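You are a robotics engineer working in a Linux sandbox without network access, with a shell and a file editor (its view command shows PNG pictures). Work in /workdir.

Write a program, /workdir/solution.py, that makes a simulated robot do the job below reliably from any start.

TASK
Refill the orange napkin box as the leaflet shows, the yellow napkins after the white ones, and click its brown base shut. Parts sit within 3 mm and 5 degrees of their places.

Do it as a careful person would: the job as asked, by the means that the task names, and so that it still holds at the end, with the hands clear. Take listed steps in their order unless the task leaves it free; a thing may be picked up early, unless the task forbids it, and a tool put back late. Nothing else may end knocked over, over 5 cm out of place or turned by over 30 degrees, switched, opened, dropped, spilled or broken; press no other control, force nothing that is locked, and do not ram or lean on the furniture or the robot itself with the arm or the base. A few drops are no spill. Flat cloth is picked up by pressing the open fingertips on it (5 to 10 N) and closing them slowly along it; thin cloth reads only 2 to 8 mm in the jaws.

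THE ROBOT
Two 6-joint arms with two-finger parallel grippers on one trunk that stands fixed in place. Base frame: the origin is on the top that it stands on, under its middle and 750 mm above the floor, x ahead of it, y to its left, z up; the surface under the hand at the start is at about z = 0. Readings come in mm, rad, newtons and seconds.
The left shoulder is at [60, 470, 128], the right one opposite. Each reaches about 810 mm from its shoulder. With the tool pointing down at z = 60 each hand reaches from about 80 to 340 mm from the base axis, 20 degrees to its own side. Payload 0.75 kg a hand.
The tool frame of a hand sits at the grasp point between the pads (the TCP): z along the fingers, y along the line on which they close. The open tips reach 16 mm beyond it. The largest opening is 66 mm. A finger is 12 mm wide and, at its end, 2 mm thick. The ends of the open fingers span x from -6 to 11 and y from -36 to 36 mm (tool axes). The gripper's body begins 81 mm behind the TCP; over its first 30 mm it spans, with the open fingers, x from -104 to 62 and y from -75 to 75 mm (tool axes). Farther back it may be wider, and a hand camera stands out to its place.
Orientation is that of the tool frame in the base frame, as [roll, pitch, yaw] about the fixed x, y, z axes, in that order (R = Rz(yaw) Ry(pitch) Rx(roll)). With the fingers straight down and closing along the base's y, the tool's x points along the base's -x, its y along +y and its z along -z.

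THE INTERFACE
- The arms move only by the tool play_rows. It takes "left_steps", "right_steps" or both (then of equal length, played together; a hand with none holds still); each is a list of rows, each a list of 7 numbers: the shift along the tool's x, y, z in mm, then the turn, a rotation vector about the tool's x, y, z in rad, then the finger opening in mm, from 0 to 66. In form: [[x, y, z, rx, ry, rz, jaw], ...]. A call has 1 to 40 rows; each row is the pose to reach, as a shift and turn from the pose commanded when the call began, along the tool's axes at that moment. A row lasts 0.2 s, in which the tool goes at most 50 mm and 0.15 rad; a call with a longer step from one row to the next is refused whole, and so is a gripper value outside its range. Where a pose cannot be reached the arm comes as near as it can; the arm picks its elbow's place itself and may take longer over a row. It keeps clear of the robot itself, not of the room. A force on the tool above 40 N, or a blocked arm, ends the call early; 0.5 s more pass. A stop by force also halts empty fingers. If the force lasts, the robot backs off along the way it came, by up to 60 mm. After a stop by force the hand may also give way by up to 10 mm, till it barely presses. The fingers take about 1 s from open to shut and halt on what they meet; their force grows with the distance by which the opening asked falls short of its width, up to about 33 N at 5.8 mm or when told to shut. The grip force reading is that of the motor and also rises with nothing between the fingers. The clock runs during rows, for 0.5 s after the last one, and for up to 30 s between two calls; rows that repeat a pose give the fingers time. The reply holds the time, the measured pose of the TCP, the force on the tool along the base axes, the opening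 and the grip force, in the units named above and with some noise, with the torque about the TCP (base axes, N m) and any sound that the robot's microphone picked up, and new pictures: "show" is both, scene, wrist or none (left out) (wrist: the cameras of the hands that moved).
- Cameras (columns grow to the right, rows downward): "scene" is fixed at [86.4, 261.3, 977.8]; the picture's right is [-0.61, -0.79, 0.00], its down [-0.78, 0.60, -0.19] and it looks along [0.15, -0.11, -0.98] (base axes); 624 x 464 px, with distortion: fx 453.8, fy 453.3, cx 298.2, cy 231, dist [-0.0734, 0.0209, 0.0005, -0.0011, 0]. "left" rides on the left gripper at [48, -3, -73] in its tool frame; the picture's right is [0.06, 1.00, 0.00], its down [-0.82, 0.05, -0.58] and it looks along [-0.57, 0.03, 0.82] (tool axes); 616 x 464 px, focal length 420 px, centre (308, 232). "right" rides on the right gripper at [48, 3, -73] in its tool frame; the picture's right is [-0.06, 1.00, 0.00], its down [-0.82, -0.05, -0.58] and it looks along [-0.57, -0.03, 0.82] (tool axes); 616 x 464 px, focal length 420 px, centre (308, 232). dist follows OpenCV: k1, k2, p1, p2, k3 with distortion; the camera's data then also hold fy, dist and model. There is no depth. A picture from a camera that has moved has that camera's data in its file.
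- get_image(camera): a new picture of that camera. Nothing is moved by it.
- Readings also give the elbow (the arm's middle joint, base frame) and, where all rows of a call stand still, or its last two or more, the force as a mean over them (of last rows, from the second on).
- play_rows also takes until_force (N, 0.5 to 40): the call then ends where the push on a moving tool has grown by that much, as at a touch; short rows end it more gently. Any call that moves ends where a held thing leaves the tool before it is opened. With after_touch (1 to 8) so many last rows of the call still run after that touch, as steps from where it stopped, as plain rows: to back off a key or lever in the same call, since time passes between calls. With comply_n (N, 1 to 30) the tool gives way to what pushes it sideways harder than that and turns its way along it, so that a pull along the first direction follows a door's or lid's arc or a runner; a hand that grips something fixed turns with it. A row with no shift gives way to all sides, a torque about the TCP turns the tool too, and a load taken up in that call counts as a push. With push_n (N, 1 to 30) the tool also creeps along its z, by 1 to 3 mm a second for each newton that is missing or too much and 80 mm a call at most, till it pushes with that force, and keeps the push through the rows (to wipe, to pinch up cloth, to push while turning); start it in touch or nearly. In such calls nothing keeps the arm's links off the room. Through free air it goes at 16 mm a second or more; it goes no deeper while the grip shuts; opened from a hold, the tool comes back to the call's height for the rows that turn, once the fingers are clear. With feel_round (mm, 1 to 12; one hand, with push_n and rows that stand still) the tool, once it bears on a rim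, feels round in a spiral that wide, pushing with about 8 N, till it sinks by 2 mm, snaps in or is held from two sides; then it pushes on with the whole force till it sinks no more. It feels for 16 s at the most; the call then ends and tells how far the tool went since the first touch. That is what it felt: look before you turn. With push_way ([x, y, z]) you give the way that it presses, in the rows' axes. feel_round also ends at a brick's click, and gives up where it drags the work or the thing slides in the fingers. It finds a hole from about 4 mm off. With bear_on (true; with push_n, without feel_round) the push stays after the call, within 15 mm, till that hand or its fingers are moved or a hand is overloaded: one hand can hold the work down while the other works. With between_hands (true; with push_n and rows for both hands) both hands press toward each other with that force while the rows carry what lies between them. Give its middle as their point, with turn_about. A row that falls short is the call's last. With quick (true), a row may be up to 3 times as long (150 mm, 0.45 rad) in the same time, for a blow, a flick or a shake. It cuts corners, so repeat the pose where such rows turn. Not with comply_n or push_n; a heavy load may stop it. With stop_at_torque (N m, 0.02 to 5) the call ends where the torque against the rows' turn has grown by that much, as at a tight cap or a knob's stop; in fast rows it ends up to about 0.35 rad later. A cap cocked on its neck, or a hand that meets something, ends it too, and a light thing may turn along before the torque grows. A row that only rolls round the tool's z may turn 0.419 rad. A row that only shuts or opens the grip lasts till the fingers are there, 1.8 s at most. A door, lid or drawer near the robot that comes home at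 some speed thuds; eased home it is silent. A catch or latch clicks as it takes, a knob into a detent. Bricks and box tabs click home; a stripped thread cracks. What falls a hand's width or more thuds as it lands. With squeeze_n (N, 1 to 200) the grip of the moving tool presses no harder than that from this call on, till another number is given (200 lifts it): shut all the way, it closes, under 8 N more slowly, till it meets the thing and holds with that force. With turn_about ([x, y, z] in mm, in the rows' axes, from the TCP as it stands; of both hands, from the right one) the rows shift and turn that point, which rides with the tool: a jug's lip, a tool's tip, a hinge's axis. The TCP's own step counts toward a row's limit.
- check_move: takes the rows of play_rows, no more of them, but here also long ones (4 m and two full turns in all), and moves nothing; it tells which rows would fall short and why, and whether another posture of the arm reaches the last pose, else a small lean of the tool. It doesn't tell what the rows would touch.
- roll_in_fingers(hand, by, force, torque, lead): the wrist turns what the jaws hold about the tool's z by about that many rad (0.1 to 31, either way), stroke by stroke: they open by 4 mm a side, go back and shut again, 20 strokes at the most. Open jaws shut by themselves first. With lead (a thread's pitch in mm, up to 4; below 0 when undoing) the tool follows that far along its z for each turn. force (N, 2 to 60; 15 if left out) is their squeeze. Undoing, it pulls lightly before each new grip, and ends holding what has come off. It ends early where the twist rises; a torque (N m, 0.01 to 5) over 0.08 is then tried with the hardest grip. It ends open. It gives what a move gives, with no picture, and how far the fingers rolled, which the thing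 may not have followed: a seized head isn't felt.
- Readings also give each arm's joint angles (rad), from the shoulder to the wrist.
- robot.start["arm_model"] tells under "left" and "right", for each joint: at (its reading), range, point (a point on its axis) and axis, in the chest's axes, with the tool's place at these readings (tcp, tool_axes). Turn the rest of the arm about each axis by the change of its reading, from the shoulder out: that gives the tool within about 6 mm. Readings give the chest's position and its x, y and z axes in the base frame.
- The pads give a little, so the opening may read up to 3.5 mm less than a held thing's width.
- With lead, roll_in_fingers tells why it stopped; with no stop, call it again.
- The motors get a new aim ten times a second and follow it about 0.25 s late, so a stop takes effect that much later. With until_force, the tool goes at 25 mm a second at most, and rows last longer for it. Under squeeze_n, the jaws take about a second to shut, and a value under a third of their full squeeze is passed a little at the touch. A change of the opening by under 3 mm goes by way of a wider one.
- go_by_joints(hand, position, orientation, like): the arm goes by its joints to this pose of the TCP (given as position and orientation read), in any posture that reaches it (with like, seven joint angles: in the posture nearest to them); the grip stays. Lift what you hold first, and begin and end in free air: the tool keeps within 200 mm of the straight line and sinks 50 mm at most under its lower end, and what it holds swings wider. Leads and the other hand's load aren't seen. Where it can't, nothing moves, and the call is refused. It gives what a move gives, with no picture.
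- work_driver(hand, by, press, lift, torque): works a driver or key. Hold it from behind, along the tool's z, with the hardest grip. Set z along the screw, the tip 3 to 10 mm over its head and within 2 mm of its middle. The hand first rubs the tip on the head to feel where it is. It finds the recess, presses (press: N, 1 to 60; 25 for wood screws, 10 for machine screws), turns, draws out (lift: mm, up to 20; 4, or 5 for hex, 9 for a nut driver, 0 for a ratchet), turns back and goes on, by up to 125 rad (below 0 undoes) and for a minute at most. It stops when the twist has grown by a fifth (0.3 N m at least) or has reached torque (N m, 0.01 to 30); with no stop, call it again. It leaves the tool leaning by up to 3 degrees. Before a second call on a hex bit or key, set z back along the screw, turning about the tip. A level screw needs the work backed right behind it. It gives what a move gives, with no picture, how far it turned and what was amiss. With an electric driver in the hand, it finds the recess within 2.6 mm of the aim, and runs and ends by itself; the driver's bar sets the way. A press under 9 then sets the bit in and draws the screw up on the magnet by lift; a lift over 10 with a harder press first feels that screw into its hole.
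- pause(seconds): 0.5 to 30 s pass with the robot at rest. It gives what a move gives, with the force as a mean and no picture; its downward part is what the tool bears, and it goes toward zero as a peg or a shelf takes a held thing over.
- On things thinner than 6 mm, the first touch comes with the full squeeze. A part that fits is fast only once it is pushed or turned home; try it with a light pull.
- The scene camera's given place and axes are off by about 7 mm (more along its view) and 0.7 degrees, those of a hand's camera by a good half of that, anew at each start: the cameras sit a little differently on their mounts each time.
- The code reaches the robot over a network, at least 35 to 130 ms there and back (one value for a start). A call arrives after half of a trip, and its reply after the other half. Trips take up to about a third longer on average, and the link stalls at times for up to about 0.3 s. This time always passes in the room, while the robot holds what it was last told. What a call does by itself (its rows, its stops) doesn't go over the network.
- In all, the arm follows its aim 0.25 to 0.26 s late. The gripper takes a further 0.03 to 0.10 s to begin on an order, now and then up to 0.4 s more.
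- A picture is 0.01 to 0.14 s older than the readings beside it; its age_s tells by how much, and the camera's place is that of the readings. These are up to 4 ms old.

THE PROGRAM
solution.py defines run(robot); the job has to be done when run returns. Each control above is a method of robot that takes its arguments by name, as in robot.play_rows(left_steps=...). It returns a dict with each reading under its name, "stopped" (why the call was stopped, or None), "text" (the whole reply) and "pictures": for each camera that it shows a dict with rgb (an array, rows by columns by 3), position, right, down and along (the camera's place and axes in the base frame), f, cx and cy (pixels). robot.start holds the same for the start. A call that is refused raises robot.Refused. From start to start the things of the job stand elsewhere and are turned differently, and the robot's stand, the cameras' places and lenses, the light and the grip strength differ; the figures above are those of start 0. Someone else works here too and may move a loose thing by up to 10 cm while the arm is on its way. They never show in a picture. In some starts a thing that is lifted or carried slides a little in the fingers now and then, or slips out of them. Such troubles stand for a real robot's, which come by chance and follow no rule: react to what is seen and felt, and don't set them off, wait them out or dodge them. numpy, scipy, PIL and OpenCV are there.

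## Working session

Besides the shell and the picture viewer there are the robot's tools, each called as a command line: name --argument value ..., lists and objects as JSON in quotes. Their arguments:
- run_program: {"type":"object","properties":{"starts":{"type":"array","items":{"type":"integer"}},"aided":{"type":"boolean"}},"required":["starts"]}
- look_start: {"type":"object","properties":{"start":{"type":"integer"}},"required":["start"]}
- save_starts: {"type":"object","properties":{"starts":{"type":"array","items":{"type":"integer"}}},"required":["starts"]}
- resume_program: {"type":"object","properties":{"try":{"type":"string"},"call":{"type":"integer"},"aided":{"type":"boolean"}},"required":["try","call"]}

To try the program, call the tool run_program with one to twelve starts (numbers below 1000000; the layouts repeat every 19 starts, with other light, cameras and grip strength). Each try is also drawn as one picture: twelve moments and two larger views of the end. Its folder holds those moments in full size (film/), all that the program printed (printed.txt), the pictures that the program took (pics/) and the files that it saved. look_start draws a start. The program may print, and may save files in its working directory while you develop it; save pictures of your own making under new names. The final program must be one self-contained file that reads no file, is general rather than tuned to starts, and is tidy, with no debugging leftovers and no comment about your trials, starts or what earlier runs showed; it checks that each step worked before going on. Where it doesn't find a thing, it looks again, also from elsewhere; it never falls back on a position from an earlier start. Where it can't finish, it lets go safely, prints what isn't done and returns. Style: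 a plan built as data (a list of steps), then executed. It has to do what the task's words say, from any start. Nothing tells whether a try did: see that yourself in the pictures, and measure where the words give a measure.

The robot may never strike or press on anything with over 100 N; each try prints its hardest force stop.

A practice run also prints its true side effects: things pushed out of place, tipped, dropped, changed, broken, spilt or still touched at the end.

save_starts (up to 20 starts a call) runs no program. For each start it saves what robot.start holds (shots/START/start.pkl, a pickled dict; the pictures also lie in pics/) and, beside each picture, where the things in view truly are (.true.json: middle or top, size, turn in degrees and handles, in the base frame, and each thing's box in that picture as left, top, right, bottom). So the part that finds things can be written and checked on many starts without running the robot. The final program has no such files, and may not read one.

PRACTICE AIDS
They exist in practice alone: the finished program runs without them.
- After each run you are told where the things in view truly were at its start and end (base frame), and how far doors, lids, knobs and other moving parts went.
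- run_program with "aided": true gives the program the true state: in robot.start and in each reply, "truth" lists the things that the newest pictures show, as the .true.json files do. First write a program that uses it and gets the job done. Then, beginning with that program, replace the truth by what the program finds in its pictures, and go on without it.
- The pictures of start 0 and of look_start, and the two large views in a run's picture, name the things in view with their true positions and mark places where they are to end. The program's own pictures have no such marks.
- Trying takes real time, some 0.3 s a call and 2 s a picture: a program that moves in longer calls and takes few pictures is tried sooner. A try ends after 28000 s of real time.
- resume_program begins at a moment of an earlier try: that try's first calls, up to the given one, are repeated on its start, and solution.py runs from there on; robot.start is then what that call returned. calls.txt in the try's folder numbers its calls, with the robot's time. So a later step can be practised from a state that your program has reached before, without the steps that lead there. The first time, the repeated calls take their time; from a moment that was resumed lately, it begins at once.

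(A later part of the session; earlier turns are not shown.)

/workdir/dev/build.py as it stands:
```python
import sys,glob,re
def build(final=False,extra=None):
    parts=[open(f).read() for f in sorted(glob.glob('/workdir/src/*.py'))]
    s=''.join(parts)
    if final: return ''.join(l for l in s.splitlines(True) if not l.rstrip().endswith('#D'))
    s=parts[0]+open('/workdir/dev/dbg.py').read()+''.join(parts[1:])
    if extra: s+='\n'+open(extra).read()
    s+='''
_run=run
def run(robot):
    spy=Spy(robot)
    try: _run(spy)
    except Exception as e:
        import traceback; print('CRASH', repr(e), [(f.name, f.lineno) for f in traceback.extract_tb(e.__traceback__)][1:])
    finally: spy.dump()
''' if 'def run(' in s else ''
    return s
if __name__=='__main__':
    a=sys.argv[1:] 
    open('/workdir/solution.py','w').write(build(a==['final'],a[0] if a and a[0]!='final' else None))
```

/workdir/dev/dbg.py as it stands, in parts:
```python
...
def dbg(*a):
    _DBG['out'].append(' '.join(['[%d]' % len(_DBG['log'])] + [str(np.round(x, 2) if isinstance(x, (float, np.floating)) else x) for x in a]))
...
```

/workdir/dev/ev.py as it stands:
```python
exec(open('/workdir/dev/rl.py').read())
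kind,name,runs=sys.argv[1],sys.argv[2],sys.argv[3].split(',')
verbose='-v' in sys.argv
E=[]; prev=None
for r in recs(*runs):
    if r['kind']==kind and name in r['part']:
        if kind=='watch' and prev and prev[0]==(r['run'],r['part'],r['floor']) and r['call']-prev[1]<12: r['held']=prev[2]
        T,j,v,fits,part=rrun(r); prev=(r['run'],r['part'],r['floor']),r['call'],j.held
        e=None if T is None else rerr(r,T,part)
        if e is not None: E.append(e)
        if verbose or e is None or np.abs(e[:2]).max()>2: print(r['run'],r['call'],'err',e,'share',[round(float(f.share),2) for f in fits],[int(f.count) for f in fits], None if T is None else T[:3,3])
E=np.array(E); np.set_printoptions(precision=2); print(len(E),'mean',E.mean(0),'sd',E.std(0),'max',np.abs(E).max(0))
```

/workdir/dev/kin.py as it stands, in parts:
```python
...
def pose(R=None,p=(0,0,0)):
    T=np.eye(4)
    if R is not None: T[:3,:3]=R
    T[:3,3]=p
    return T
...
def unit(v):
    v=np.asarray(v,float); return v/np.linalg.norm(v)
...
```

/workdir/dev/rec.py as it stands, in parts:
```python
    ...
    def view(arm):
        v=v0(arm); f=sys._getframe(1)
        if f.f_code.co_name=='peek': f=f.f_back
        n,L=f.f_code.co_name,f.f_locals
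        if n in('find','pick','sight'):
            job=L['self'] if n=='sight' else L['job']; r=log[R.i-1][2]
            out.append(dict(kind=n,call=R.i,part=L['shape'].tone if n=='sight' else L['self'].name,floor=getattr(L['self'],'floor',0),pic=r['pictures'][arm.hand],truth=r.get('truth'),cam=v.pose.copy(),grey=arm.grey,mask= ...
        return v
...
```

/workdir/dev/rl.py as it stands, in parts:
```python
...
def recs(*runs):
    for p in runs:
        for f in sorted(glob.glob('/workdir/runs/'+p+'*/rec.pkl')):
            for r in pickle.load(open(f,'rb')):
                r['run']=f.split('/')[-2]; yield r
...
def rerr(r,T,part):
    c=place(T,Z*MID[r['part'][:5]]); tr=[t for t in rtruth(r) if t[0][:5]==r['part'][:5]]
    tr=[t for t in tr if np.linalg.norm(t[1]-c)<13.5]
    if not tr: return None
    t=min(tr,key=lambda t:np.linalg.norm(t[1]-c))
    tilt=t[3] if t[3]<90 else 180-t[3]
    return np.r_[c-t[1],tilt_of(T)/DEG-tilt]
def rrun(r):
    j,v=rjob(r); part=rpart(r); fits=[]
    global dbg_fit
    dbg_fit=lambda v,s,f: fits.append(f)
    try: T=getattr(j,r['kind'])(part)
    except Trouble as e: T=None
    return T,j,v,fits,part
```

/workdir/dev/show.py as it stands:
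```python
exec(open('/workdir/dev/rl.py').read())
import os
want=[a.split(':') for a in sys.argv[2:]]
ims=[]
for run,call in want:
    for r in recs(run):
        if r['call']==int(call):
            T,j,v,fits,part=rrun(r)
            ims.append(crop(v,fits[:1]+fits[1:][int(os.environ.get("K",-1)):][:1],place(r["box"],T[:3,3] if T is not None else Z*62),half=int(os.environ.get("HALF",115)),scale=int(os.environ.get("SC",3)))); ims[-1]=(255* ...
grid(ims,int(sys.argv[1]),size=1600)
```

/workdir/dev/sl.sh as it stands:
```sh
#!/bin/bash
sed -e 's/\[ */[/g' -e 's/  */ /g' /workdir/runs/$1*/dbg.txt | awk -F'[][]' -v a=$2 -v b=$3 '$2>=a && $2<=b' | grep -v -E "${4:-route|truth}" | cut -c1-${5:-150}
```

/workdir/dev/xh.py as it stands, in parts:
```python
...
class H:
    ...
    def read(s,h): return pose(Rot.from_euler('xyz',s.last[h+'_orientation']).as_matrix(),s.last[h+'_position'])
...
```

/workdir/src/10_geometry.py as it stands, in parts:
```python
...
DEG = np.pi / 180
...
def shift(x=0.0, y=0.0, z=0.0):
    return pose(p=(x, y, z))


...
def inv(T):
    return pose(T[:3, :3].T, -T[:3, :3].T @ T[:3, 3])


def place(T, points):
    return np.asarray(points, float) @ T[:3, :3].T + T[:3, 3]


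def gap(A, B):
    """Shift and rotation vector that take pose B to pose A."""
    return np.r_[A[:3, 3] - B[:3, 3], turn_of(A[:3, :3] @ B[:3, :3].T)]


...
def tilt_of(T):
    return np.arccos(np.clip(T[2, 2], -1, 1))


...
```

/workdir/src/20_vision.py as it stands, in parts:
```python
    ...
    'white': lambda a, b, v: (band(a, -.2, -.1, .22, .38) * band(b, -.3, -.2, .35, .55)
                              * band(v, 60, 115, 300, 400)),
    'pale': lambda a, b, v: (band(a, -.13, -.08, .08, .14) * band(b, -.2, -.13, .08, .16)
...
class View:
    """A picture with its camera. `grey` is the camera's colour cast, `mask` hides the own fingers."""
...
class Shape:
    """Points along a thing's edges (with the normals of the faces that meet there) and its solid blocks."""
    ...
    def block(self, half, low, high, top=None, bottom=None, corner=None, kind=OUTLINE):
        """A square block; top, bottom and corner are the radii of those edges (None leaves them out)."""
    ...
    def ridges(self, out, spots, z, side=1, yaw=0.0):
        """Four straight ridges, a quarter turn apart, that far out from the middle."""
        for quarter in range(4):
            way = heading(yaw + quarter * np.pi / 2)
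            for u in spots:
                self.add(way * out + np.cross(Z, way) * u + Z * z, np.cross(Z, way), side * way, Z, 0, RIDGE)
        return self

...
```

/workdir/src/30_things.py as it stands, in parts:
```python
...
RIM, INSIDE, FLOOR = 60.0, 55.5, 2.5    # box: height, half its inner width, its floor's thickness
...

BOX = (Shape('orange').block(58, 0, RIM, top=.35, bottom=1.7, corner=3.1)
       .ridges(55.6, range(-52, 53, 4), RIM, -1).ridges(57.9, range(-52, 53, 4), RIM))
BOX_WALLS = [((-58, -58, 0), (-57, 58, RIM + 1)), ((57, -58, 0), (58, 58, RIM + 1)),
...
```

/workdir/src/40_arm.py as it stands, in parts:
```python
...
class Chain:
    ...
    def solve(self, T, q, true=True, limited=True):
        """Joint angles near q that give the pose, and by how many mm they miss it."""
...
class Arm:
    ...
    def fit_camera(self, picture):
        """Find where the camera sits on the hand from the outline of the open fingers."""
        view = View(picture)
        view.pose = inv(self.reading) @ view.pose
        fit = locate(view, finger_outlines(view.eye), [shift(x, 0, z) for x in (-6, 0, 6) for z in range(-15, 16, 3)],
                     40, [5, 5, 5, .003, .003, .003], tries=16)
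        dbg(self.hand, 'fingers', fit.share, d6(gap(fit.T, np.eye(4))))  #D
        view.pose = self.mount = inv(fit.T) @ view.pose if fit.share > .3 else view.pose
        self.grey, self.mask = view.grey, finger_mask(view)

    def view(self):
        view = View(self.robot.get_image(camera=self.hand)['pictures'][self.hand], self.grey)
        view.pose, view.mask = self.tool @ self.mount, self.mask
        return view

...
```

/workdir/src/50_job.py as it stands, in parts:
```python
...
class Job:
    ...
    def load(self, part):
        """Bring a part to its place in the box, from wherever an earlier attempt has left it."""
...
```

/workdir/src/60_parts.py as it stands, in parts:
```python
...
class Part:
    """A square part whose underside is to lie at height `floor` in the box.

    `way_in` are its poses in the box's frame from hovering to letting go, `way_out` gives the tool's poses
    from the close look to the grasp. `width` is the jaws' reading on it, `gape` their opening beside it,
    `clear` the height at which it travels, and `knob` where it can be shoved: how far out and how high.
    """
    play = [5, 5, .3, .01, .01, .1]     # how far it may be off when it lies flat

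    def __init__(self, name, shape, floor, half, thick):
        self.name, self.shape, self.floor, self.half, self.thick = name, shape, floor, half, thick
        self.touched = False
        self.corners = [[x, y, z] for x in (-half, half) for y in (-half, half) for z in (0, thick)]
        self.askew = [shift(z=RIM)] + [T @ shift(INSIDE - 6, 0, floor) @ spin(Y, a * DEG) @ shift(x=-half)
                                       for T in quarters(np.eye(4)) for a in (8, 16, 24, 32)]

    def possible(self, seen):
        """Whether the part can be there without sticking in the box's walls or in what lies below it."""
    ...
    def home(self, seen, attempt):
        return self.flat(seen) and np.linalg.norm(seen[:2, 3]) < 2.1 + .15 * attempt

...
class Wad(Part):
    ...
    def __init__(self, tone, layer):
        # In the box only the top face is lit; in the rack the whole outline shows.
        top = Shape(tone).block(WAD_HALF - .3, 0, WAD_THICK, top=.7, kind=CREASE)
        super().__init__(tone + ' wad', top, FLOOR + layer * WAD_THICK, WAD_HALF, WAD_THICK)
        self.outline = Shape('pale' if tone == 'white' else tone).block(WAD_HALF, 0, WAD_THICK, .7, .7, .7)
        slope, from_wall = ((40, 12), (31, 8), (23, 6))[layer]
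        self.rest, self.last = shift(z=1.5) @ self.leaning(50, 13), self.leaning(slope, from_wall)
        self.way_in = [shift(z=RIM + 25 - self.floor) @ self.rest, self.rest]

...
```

```bash
cd /workdir && sed -i 's/\* band(v, 60, 115, 300, 400))/* band(v, 30, 70, 300, 400))/' src/20_vision.py && K=0 HALF=100 SC=4 python3 dev/show.py 2 016_start8:74 017_start13:33; python3 - <<'E'
import pickle
s,log=pickle.load(open('/workdir/runs/016_start8/log.pkl','rb'))
for i in (63,70,71,72,73,76,80):
    print(i+1,[(t['centre'],t['yaw']) for t in log[i][2]['truth'] if 'orange' in t['name'] or ('white' in t['name'])])
E
```

```text
64 [([227.0, -100.0, 30.0], 85.0), ([228.0, -99.0, 23.0], -95.0), ([227.0, -98.0, 9.0], -95.0)]
71 [([228.0, -99.0, 30.0], 85.0), ([228.0, -99.0, 23.0], -95.0), ([227.0, -98.0, 9.0], -95.0)]
72 [([228.0, -99.0, 30.0], 85.0), ([228.0, -99.0, 23.0], -95.0), ([227.0, -98.0, 9.0], -95.0)]
73 [([228.0, -99.0, 30.0], 85.0), ([228.0, -99.0, 23.0], -95.0), ([227.0, -98.0, 9.0], -95.0)]
74 [([228.0, -99.0, 30.0], 85.0), ([228.0, -99.0, 23.0], -95.0), ([227.0, -98.0, 9.0], -95.0)]
77 [([228.0, -99.0, 30.0], 85.0), ([228.0, -98.0, 23.0], -95.0), ([228.0, -97.0, 9.0], -95.0)]
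81 [([228.0, -99.0, 30.0], 85.0), ([229.0, -99.0, 23.0], -95.0), ([228.0, -98.0, 9.0], -95.0)]
```

View /workdir/v/a.png

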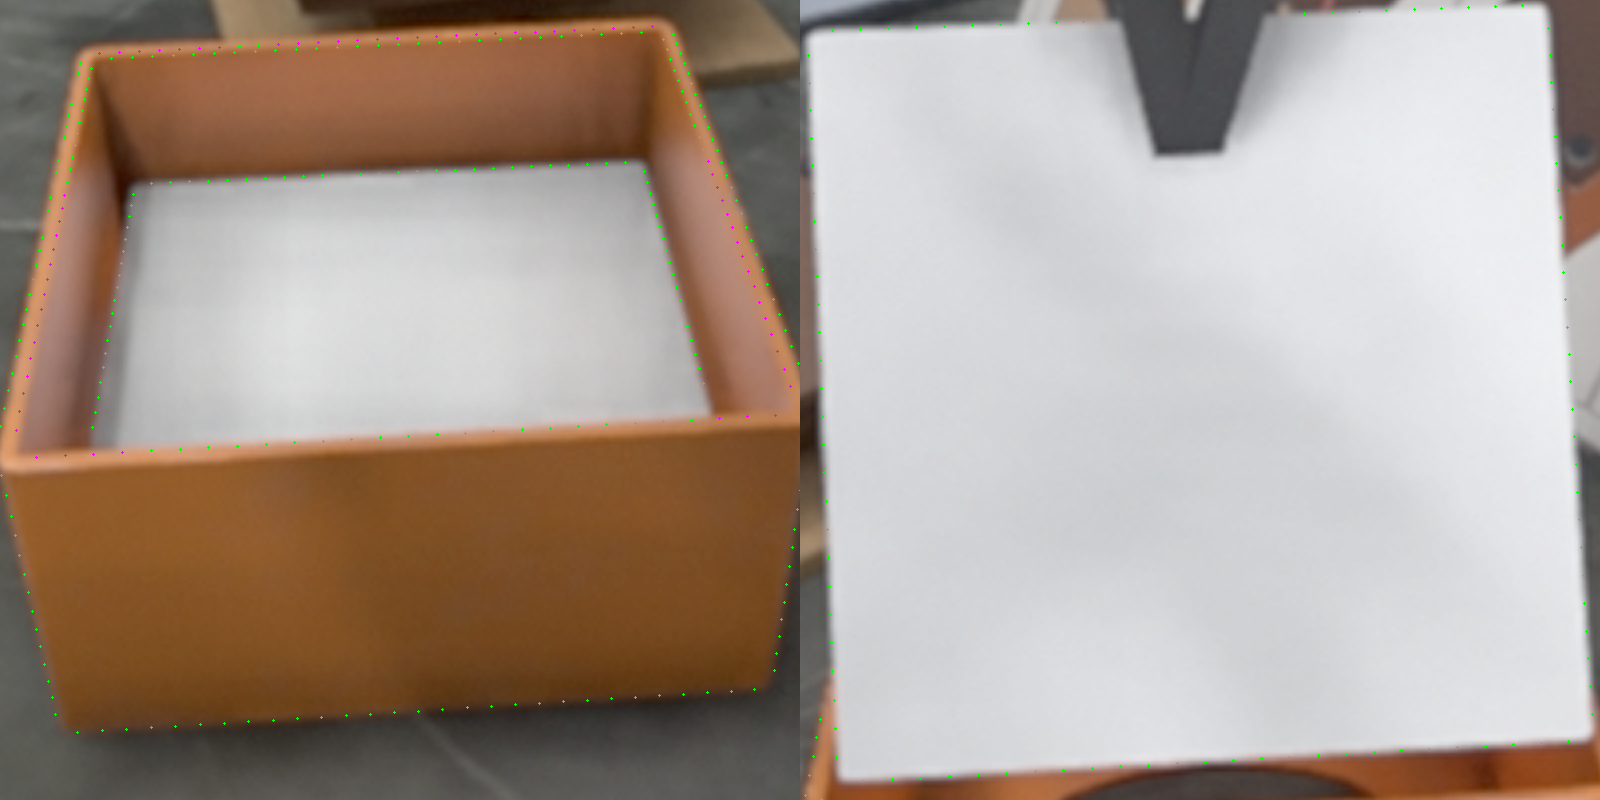

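```bash
cd /workdir && cat > /tmp/evbox.py <<'E'
exec(open('/workdir/dev/rl.py').read())
def mk(v):
    B=Shape('orange').block(58,0,RIM,top=.35,bottom=1.7,corner=3.1).ridges(55.6, range(-52, 53, 4), RIM, -1)
    if 'n' in v: B.ridges(57.9, range(-52, 53, 4), RIM)
    return B
_ref=refine
R=[r for r in recs('013','015','016','017') if r['kind']=='measure' and 'brown' not in r['part']]
for v in sys.argv[1:]:
    BOX=mk(v); E=[]; S=[]
    def refine(view,shape,T,doubt,others=(),prior=None,reaches=(9,6,4,3,2,2)):
        f=_ref(view,shape,T,doubt,others,prior,reaches)
        if 'm' in v and shape is BOX and len(reaches)==4:
            s=unit(T[:3,3]-view.eye)
            f=max([f]+[_ref(view,shape,shift(*s*d)@f.T@shift(z=z),doubt,others,T,(2,2,2)) for d in(-4,0,4) for z in(-1.5,0,1.5)],key=lambda f:f.merit)
        if shape is BOX: globals()['lastbox']=f
        return f
    for r in R:
        T,j,vw,fits,part=rrun(r)
        e=None if T is None else rerr(r,T,part)
        S.append(lastbox.share)
        if e is not None and tilt_of(T)<3*DEG:
            E.append(e)
            if np.abs(e[:3]).max()>1.7: print('  ',r['run'],r['call'],r['part'],e,round(float(S[-1]),2))
    E=np.array(E); np.set_printoptions(precision=2); print(v,len(R),len(E),'mean',E.mean(0),'sd',E.std(0),'max',np.abs(E).max(0),'share',np.percentile(S,[0,10,50]))
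E
python3 /tmp/evbox.py n nm > /tmp/o1.txt & python3 /tmp/evbox.py f fm; wait; cat /tmp/o1.txt
```

```text
   016_start8 74 white wad [-2.4  0.3  0.7  0.2] 0.74
f 129 129 mean [-0.07 -0.03  0.53  0.22] sd [0.57 0.46 0.11 0.25] max [2.41 1.24 0.93 1.24] share [0.7  0.76 0.86]
   016_start8 74 white wad [-2.41  0.3   0.66  0.23] 0.74
fm 129 129 mean [-0.07 -0.03  0.54  0.28] sd [0.61 0.46 0.2  0.29] max [2.41 1.34 1.15 1.65] share [0.73 0.78 0.88]
   015_start8 60 white wad [-2.   0.7  0.6  0.2] 0.74
   016_start8 64 white wad [-1.9 -0.2  0.6  0.2] 0.72
   016_start8 74 white wad [-2.6  0.3  0.6  0.2] 0.74
n 129 129 mean [ 0.04 -0.03  0.52  0.13] sd [0.64 0.47 0.1  0.11] max [2.58 1.3  0.81 0.68] share [0.69 0.75 0.87]
   015_start8 60 white wad [-2.09  0.74  0.55  0.15] 0.74
   016_start8 74 white wad [-2.41  0.26  0.58  0.94] 0.75
nm 129 129 mean [ 0.06 -0.03  0.59  0.17] sd [0.65 0.49 0.22 0.22] max [2.41 1.27 1.54 1.37] share [0.71 0.77 0.88]
```

```bash
cd /workdir && python3 - <<'E'
p='src/30_things.py'; s=open(p).read()
s=s.replace("""BOX = (Shape('orange').block(58, 0, RIM, top=.35, bottom=1.7, corner=3.1)
       .ridges(55.6, range(-52, 53, 4), RIM, -1).ridges(57.9, range(-52, 53, 4), RIM))""","""BOX = Shape('orange').block(58, 0, RIM, top=.35, bottom=1.7, corner=3.1).ridges(55.6, range(-52, 53, 4), RIM, -1)""")
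open(p,'w').write(s)
p='src/60_parts.py'; s=open(p).read()
s=s.replace("""    play = [5, 5, .3, .01, .01, .1]     # how far it may be off when it lies flat
""","""    play = [5, 5, .3, .01, .01, .1]     # how far it may be off when it lies flat
    slack = 2.0                         # how far off the middle it is left alone
""")
s=s.replace("< 2.1 + .15 * attempt","< self.slack + .15 * attempt")
s=s.replace("slope, from_wall = ((40, 12), (31, 8), (23, 6))[layer]","slope, from_wall, self.slack = ((40, 13, 1.6), (31, 9, 1.8), (23, 6, 2.1))[layer]")
open(p,'w').write(s)
E
cat > dev/drift.py <<'E'
import sys,glob,pickle,re,numpy as np
np.set_printoptions(precision=2,suppress=True)
A={}
for d in [d for p in sys.argv[1:] for d in sorted(glob.glob('/workdir/runs/'+p+'*'))]:
    start,log=pickle.load(open(d+'/log.pkl','rb')); txt=open(d+'/dbg.txt').read()
    st={m[2][:12]:int(m[1]) for m in re.finditer(r'\[(\d+)\] STEP (.*)',txt)}
    def state(i):
        while True:
            T=log[i][2].get('truth') or []; b=[t for t in T if t['name']=='orange napkin box']
            P=[t for t in T if ('wad' in t['name'] or 'lifter' in t['name']) and b and np.hypot(*np.subtract(t['centre'],b[0]['centre'])[:2])<9 and t['centre'][2]<53]
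            if len(P)>=need: break
            i-=1
        b=np.array(b[0]['centre'][:2]); return b,np.array([np.array(t['centre'][:2])-b for t in sorted(P,key=lambda t:t['centre'][2])][:need])
    for name,a,b,need in(('lifter',st['lay the lift'],st['set the brow'],3),('base',st['set the brow'],st['click the ba'],4),('click',st['click the ba'],st['move the han'],4)):
        (b0,p0),(b1,p1)=state(a-1),state(b-1)
        A.setdefault(name,[]).append((b1-b0,p1-p0))
        if name=='click': print(d[-10:],' '.join('%s box%s parts%s'%(n,A[n][-1][0],A[n][-1][1].mean(0)) for n in A))
for n,v in A.items(): print(n,'rms by layer',np.sqrt(np.mean([x[1]**2 for x in v],axis=(0,2))))
E
python3 dev/drift.py 016 017
```

```text
016_start0 lifter box[0. 0.] parts[ 1.33 -1.33] base box[2. 1.] parts[-0.5  0. ] click box[0. 0.] parts[0.   0.25]
16_start11 lifter box[ 2. -2.] parts[ 0.33 -1.  ] base box[-1.  1.] parts[ 0.  -0.5] click box[0. 0.] parts[0. 0.]
016_start3 lifter box[0. 0.] parts[ 0.67 -0.67] base box[1. 0.] parts[-0.5   0.25] click box[0. 1.] parts[0.5 0. ]
016_start4 lifter box[0. 0.] parts[ 0.   -0.67] base box[ 2. -2.] parts[-0.75  0.75] click box[0. 1.] parts[ 0.5  -0.75]
016_start8 lifter box[ 0. -1.] parts[ 1. -1.] base box[ 2. -1.] parts[-0.25 -1.  ] click box[1. 1.] parts[-0.25  0.25]
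016_start9 lifter box[0. 0.] parts[0.   0.67] base box[ 2. -1.] parts[-0.25  0.  ] click box[ 0. -2.] parts[-0.25  0.25]
17_start12 lifter box[0. 0.] parts[0. 0.] base box[ 2. -4.] parts[0.25 0.75] click box[0. 1.] parts[0.   0.25]
17_start13 lifter box[0. 0.] parts[0. 0.] base box[ 0. -2.] parts[-0.75  0.  ] click box[-1. -2.] parts[0.75 0.75]
17_start14 lifter box[0. 0.] parts[-0.33 -0.33] base box[0. 0.] parts[1.   0.75] click box[1. 0.] parts[-1.    0.25]
17_start15 lifter box[-6.  0.] parts[-0.33  0.67] base box[ 2. -3.] parts[0. 0.] click box[0. 1.] parts[ 0.   -0.75]
017_start5 lifter box[0. 0.] parts[ 0.   -0.67] base box[ 3. -1.] parts[0. 0.] click box[ 0. -1.] parts[0. 1.]
017_start7 lifter box[0. 0.] parts[ 0.   -0.33] base box[ 2. -5.] parts[0.25 0.  ] click box[ 0. -1.] parts[-0.75  0.  ]
lifter rms by layer [0.5  0.65 1.04]
base rms by layer [0.65 0.5  0.65 0.58]
click rms by layer [0.54 0.71 0.61 0.5 ]
```

```bash
cd /workdir && n=$(grep -n "rest miss \[ 7.4" runs/017_start15/dbg.txt | sed 's/.*:\[\([0-9]*\)\].*/\1/'); dev/sl.sh 017_start15 $((n-9)) $((n+2)); python3 dev/ev.py watch lifter 017 -v | cut -c1-130 | grep -E "start15|start13|mean"
```

```text
[124] moved left [-0.4 -1.3 -1.3] [0.1 0.4 0.1]
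[126] swing left [63. -17. 100. -28. 62. 81.] [-1.7 -3.5 4.9 2.7 -2.8 2.5] 221.7
[127] swing left [77. 29. 75. -26. 68. 75.] [-1.4 -4.1 2.6 4.8 1.7 -0.4] 223.4
[128] settled left [-0.6 -0.2 1.6] [0. -0.3 0.1]
[129] watch 0.57 91.13 [2.3 -1. -0. ] [-0.1 0. -0.1] | 0.94 126.0 [0.4 7.6 -2.4] [-0.6 -0.6 -0.4]
[130] settled left [-0.3 0.6 -2.1] [0.3 0.1 0.1]
[131] watch 0.56 81.26 [0.1 -0.1 -0. ] [-0. 0. -0.] | 0.95 120.99 [0.1 -0.5 0. ] [-0. -0. 0.]
[131] steer miss [-0.4 0.2 -2.1] [0.3 0.2 0.1]
[132] moved left [0.8 -1.5 3.2] [-0.3 -0.4 -0. ]
[133] watch 0.51 100.13 [-2.1 0.2 -0.1] [-0. 0.1 -0.1] | 0.85 91.55 [4. -1. 1.4] [-1.6 -8. -0.1]
[133] rest miss [7.4 -1.5 4.6] [-0.3 -8.7 -0.1]
[134] moved left [0.3 -1.5 0.6] [-0.1 -0. -0.1]
[135] moved left [0.6 -0.6 1.6] [-0.2 -0.2 -0.2]
017_start13 136 err [-2.   0.2 -0.7  0.9] share [0.9, 0.89, 0.75] [99, 119, 99] [ 2.  10.4 85.2]
017_start13 138 err [-1.9  0.8 -1.5 -0.7] share [0.98, 0.89, 0.89] [93, 117, 116] [ 0.1 -0.3 72.4]
017_start13 140 err [-1.9  0.  -0.6 -0.8] share [1.0, 0.9, 0.9] [90, 115, 116] [ 0.1 -1.  67.2]
017_start13 142 err [-0.7 -0.9 -0.4 -0.4] share [0.79, 0.62, 0.62] [111, 57, 58] [ 1.5 -0.4 44.5]
017_start13 145 err [-0.8 -0.4 -0.6  0.6] share [0.79, 0.66, 0.65] [112, 61, 58] [-1.1  1.8 44.3]
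017_start13 148 err [-0.6 -1.  -1.   0.5] share [0.79, 0.62, 0.67] [110, 56, 61] [ 0.3 -0.4 43.8]
017_start15 129 err [-3.9  2.  -4.6  0.1] share [0.68, 0.94, 0.82] [73, 126, 112] [-4.   9.  84.3]
017_start15 131 err [-3.5  0.7 -3.9  0.3] share [0.79, 0.95, 0.95] [72, 122, 120] [-0.4  0.2 64.9]
017_start15 133 err [-1.1  1.6 -2.9  0.5] share [0.47, 0.8, 0.43, 0.82] [67, 87, 40, 89] [ 5.2  0.6 50.1]
017_start15 136 err [-2.1  1.3 -3.7  0.2] share [0.44, 0.88, 0.9] [64, 87, 89] [-2.   0.3 47.1]
017_start15 139 err [-2.7  2.7 -4.3  0.5] share [0.43, 0.83, 0.79] [62, 53, 65] [ 0.3  3.2 46.5]
25 mean [-1.13  0.12 -1.13 -0.03] sd [1.84 0.93 1.78 0.52] max [4.35 2.7  4.58 0.96]
```

```bash
cd /workdir && K=0 HALF=125 SC=3 python3 dev/show.py 2 017_start15:131 017_start15:139; grep -E "sight" runs/017_start15/dbg.txt | cut -c1-120
```

```text
[5] sight right 1.0 252.0 [-10.   22.2   5.3] [1.9 0.6 3.3]
[8] sight left 0.85 152.67 [ 6.9 19.7  0.7] [ 1.1 -1.4  1. ]
[16] sight right 0.89 224.15 [ 4.  -0.2  2.4] [ 0.3 -0.3 -0.1]
[47] sight right 0.79 199.98 [0.1 0.2 1.3] [ 0.   0.1 -0.1]
[86] sight right 0.76 190.35 [-0.2 -0.3 -0.1] [ 0. -0.  0.]
[112] sight left 0.97 173.81 [16.6  9.2  2.5] [ -0.3   0.5 -63.6]
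[117] sight right 0.86 216.1 [1.8 3.9 0.6] [-0.   0.2  0. ]
[160] sight left 0.87 157.48 [ 0.3 -0.5  0.3] [ 0. -0. -0.]
[163] sight right 1.0 251.0 [-3.3 -3.2 -0. ] [-0.1 -0.3  0.2]
```

View /workdir/v/a.png

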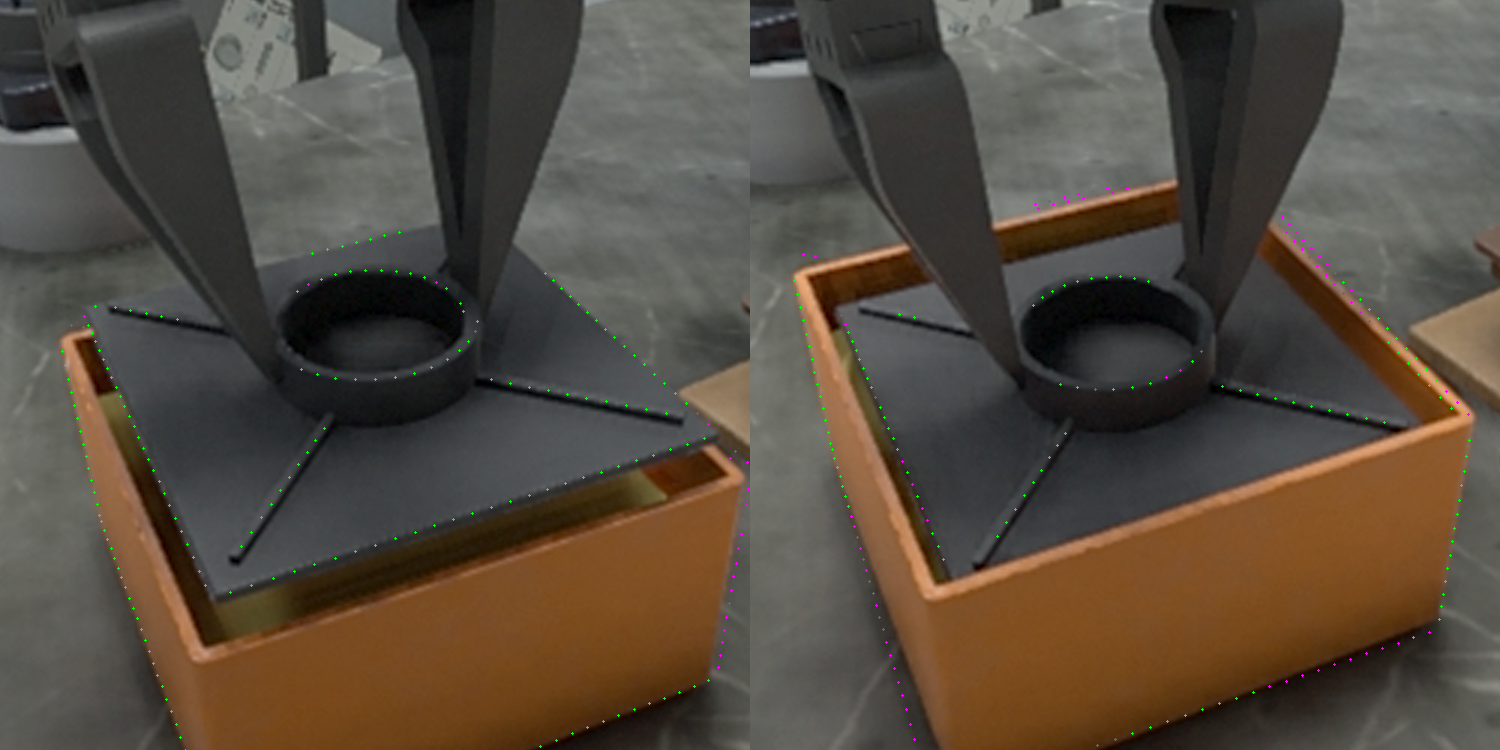

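```bash
cd /workdir && cat > /tmp/creep.py <<'E'
import sys,glob,pickle,numpy as np
for d in sorted(glob.glob('/workdir/runs/01[67]*')):
    s,log=pickle.load(open(d+'/log.pkl','rb')); last=None; out=[]
    for i,(n,k,r) in enumerate(log):
        if 'right_steps' in k or k.get('hand')=='right': last=None
        if n=='get_image' and k['camera']=='right':
            p=np.array(r['pictures']['right']['position'])
            if last is not None and np.linalg.norm(p-last)>.5: out.append((i+1,(p-last).round(1).tolist()))
            last=p
    print(d[-11:],out)
s,log=pickle.load(open('/workdir/runs/017_start15/log.pkl','rb'))
for i in range(114,130):
    n,k,r=log[i]; print(i+1,n,list(k)[:1],r.get('time_s'),r.get('right_position'),r.get('right_contact_force'),r.get('left_position'),r.get('left_elbow'))
E
python3 /tmp/creep.py
```

```text
/016_start0 [(27, [0.1, 0.0, 1.5]), (59, [0.1, 0.5, 1.4]), (91, [0.1, -0.7, -0.2]), (136, [0.0, -0.3, 2.3]), (144, [0.4, -0.2, 0.3]), (173, [-0.4, -0.5, 1.6]), (189, [-0.1, -0.3, 0.6])]
016_start11 [(69, [-0.4, -0.2, 0.6]), (101, [0.3, 0.2, 0.7]), (130, [-0.3, -0.3, 0.5]), (171, [0.5, 0.1, 1.3])]
/016_start3 [(27, [0.2, -0.8, 0.1]), (65, [0.3, -0.3, 0.7]), (103, [0.3, -0.6, 0.7]), (132, [0.1, -0.6, 0.8]), (171, [0.6, -0.3, 1.5])]
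/016_start4 [(129, [0.7, 0.2, 0.7]), (164, [0.1, -0.2, 1.1])]
/016_start8 [(27, [0.1, -0.3, 0.9]), (99, [0.2, 0.8, 1.7]), (135, [0.6, -0.1, 1.2])]
/016_start9 [(27, [-0.1, -0.3, 0.6]), (58, [-0.3, 0.5, 0.9]), (133, [-0.3, -0.1, 0.8]), (197, [0.5, -0.1, 1.4])]
017_start12 [(27, [0.4, 0.5, 0.9]), (64, [0.1, 0.4, 1.2]), (102, [0.2, 0.1, 1.6]), (131, [0.1, 0.3, 1.0]), (158, [-0.3, 0.6, 1.0])]
017_start13 [(27, [0.5, 0.8, 1.6]), (64, [0.2, -0.5, 0.4]), (97, [0.4, 0.0, 0.6]), (136, [0.1, -0.4, 0.3]), (189, [0.2, -0.8, -0.1])]
017_start14 [(28, [0.3, 0.0, 0.7]), (95, [0.3, -0.1, 1.1]), (124, [0.3, 0.1, 0.7]), (185, [-0.7, -0.2, 2.2]), (201, [-0.3, 0.1, 0.8])]
017_start15 [(28, [0.4, 0.5, 0.8]), (59, [-0.2, 0.1, 1.0]), (98, [0.3, 0.4, 1.1]), (129, [-0.7, -1.1, 3.9]), (133, [0.2, 0.0, 0.5]), (136, [0.0, 0.1, 0.9]), (139, [-0.5, 0.0, 0.6]), (143, [0.1, -0.3, 0.7]), (174, [0.2, -1.3, -1.1])]
/017_start5 [(29, [-0.4, 0.0, 0.7]), (70, [0.3, 0.0, 1.2]), (97, [0.5, 0.2, 1.1]), (126, [-0.4, 0.2, 0.5]), (155, [-0.1, -0.5, 1.1])]
/017_start7 [(27, [-0.2, 0.2, 0.7]), (101, [0.5, -0.4, 1.3]), (132, [0.1, -0.5, -0.3]), (159, [-0.2, 0.4, 1.5])]
115 go_by_joints ['hand'] 200.7 [388.3, -107.7, 259.3] [-10.8, -8.2, -7.6] [218.4, 355.0, 200.2] [-21.4, 532.0, 416.6]
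116 play_rows ['right_steps'] 203.7 [389.0, -106.1, 167.4] [4.7, 5.0, -0.5] [218.4, 355.1, 200.2] [-21.4, 532.0, 416.6]
117 get_image ['camera'] None None None None None
118 go_by_joints ['hand'] 206.0 [388.9, -106.3, 167.9] [3.8, 5.0, -0.3] [289.5, 273.9, 101.3] [71.0, 458.0, 430.0]
119 play_rows ['left_steps'] 208.2 [388.9, -106.6, 168.1] [3.9, 4.2, -0.4] [288.8, 273.9, 80.4] [75.1, 441.4, 432.4]
120 get_image ['camera'] None None None None None
121 play_rows ['left_steps'] 211.3 [388.8, -106.6, 168.6] [4.1, 3.6, -0.2] [335.0, 290.1, 53.6] [102.1, 422.6, 427.4]
122 play_rows ['left_steps'] 213.3 [388.8, -106.6, 169.0] [3.8, 3.5, 0.4] [335.1, 289.1, 31.5] [115.1, 409.3, 421.7]
123 play_rows ['left_steps'] 215.2 [388.9, -106.8, 169.3] [2.7, 3.1, -0.5] [335.1, 289.2, 31.5] [115.1, 409.3, 421.7]
124 play_rows ['left_steps'] 218.2 [388.8, -106.9, 169.8] [2.5, 2.4, 0.2] [334.7, 290.7, 100.2] [84.0, 443.7, 432.5]
125 play_rows ['left_steps'] 220.4 [388.6, -106.6, 170.2] [3.0, 3.0, -0.2] [333.7, 291.0, 109.2] [78.1, 449.6, 434.3]
126 go_by_joints ['hand'] 221.7 [388.6, -106.6, 170.4] [1.6, 2.9, 0.3] [307.2, 173.4, 326.7] [43.3, 496.5, 431.8]
127 go_by_joints ['hand'] 223.4 [388.6, -106.7, 170.6] [2.3, 2.1, -0.6] [252.9, -20.6, 110.7] [99.6, 281.0, 362.1]
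128 play_rows ['left_steps'] 225.6 [388.6, -106.9, 171.1] [2.9, 2.2, -0.7] [252.6, -21.9, 111.1] [102.7, 276.6, 360.9]
129 get_image ['camera'] None None None None None
130 play_rows ['left_steps'] 228.3 [388.6, -107.0, 171.5] [1.7, 1.3, -0.7] [255.2, -29.8, 91.7] [105.4, 263.8, 350.4]
```

```bash
cd /workdir && python3 - <<'E'
p='src/40_arm.py'; s=open(p).read()
s=s.replace("""        view.pose = inv(self.reading) @ view.pose
        fit = locate""","""        view.pose = self.seat = inv(self.reading) @ view.pose
        fit = locate""")
s=s.replace("""        view = View(self.robot.get_image(camera=self.hand)['pictures'][self.hand], self.grey)
""","""        \"\"\"A new picture. A resting arm creeps, so its posture is read afresh from the camera's place.\"\"\"
        view = View(self.robot.get_image(camera=self.hand)['pictures'][self.hand], self.grey)
        self.q = self.chain.solve(view.pose @ inv(self.seat), self.q, true=False)[0]
""")
open(p,'w').write(s)
p='dev/rec.py'; s=open(p).read()
s=s.replace("        if n in('find','pick','sight'):","        if n in('watch','measure'): out[-1]['cam']=v.pose.copy()\n        if n in('find','pick','sight'):")
open(p,'w').write(s)
E
cat > /tmp/seat.py <<'E'
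exec(open('/workdir/dev/lib.py').read())
s,log=pickle.load(open('/workdir/runs/017_start15/log.pkl','rb'))
def rd(r,h): return pose(Rotation.from_euler('xyz', r[h+'_orientation']).as_matrix(), r[h+'_position'])
for h in('left','right'):
    seat=inv(rd(s,h))@View(s['pictures'][h]).pose; E=[]
    for i,(n,k,r) in enumerate(log):
        if n=='get_image' and k['camera']==h and 'time_s' in log[i-1][2]:
            E.append(gap(View(r['pictures'][h]).pose@inv(seat),rd(log[i-1][2],h))*[1,1,1,57,57,57])
    np.set_printoptions(precision=2); print(h,np.mean(E,0),np.std(E,0))
E
python3 /tmp/seat.py; python3 dev/build.py
```

```text
left [ 0.23  0.19 -0.05 -0.02  0.06  0.  ] [0.61 0.49 0.32 0.03 0.04 0.05]
right [ 0.55  1.54  0.22 -0.    0.05 -0.04] [0.33 0.41 0.14 0.05 0.05 0.04]
```

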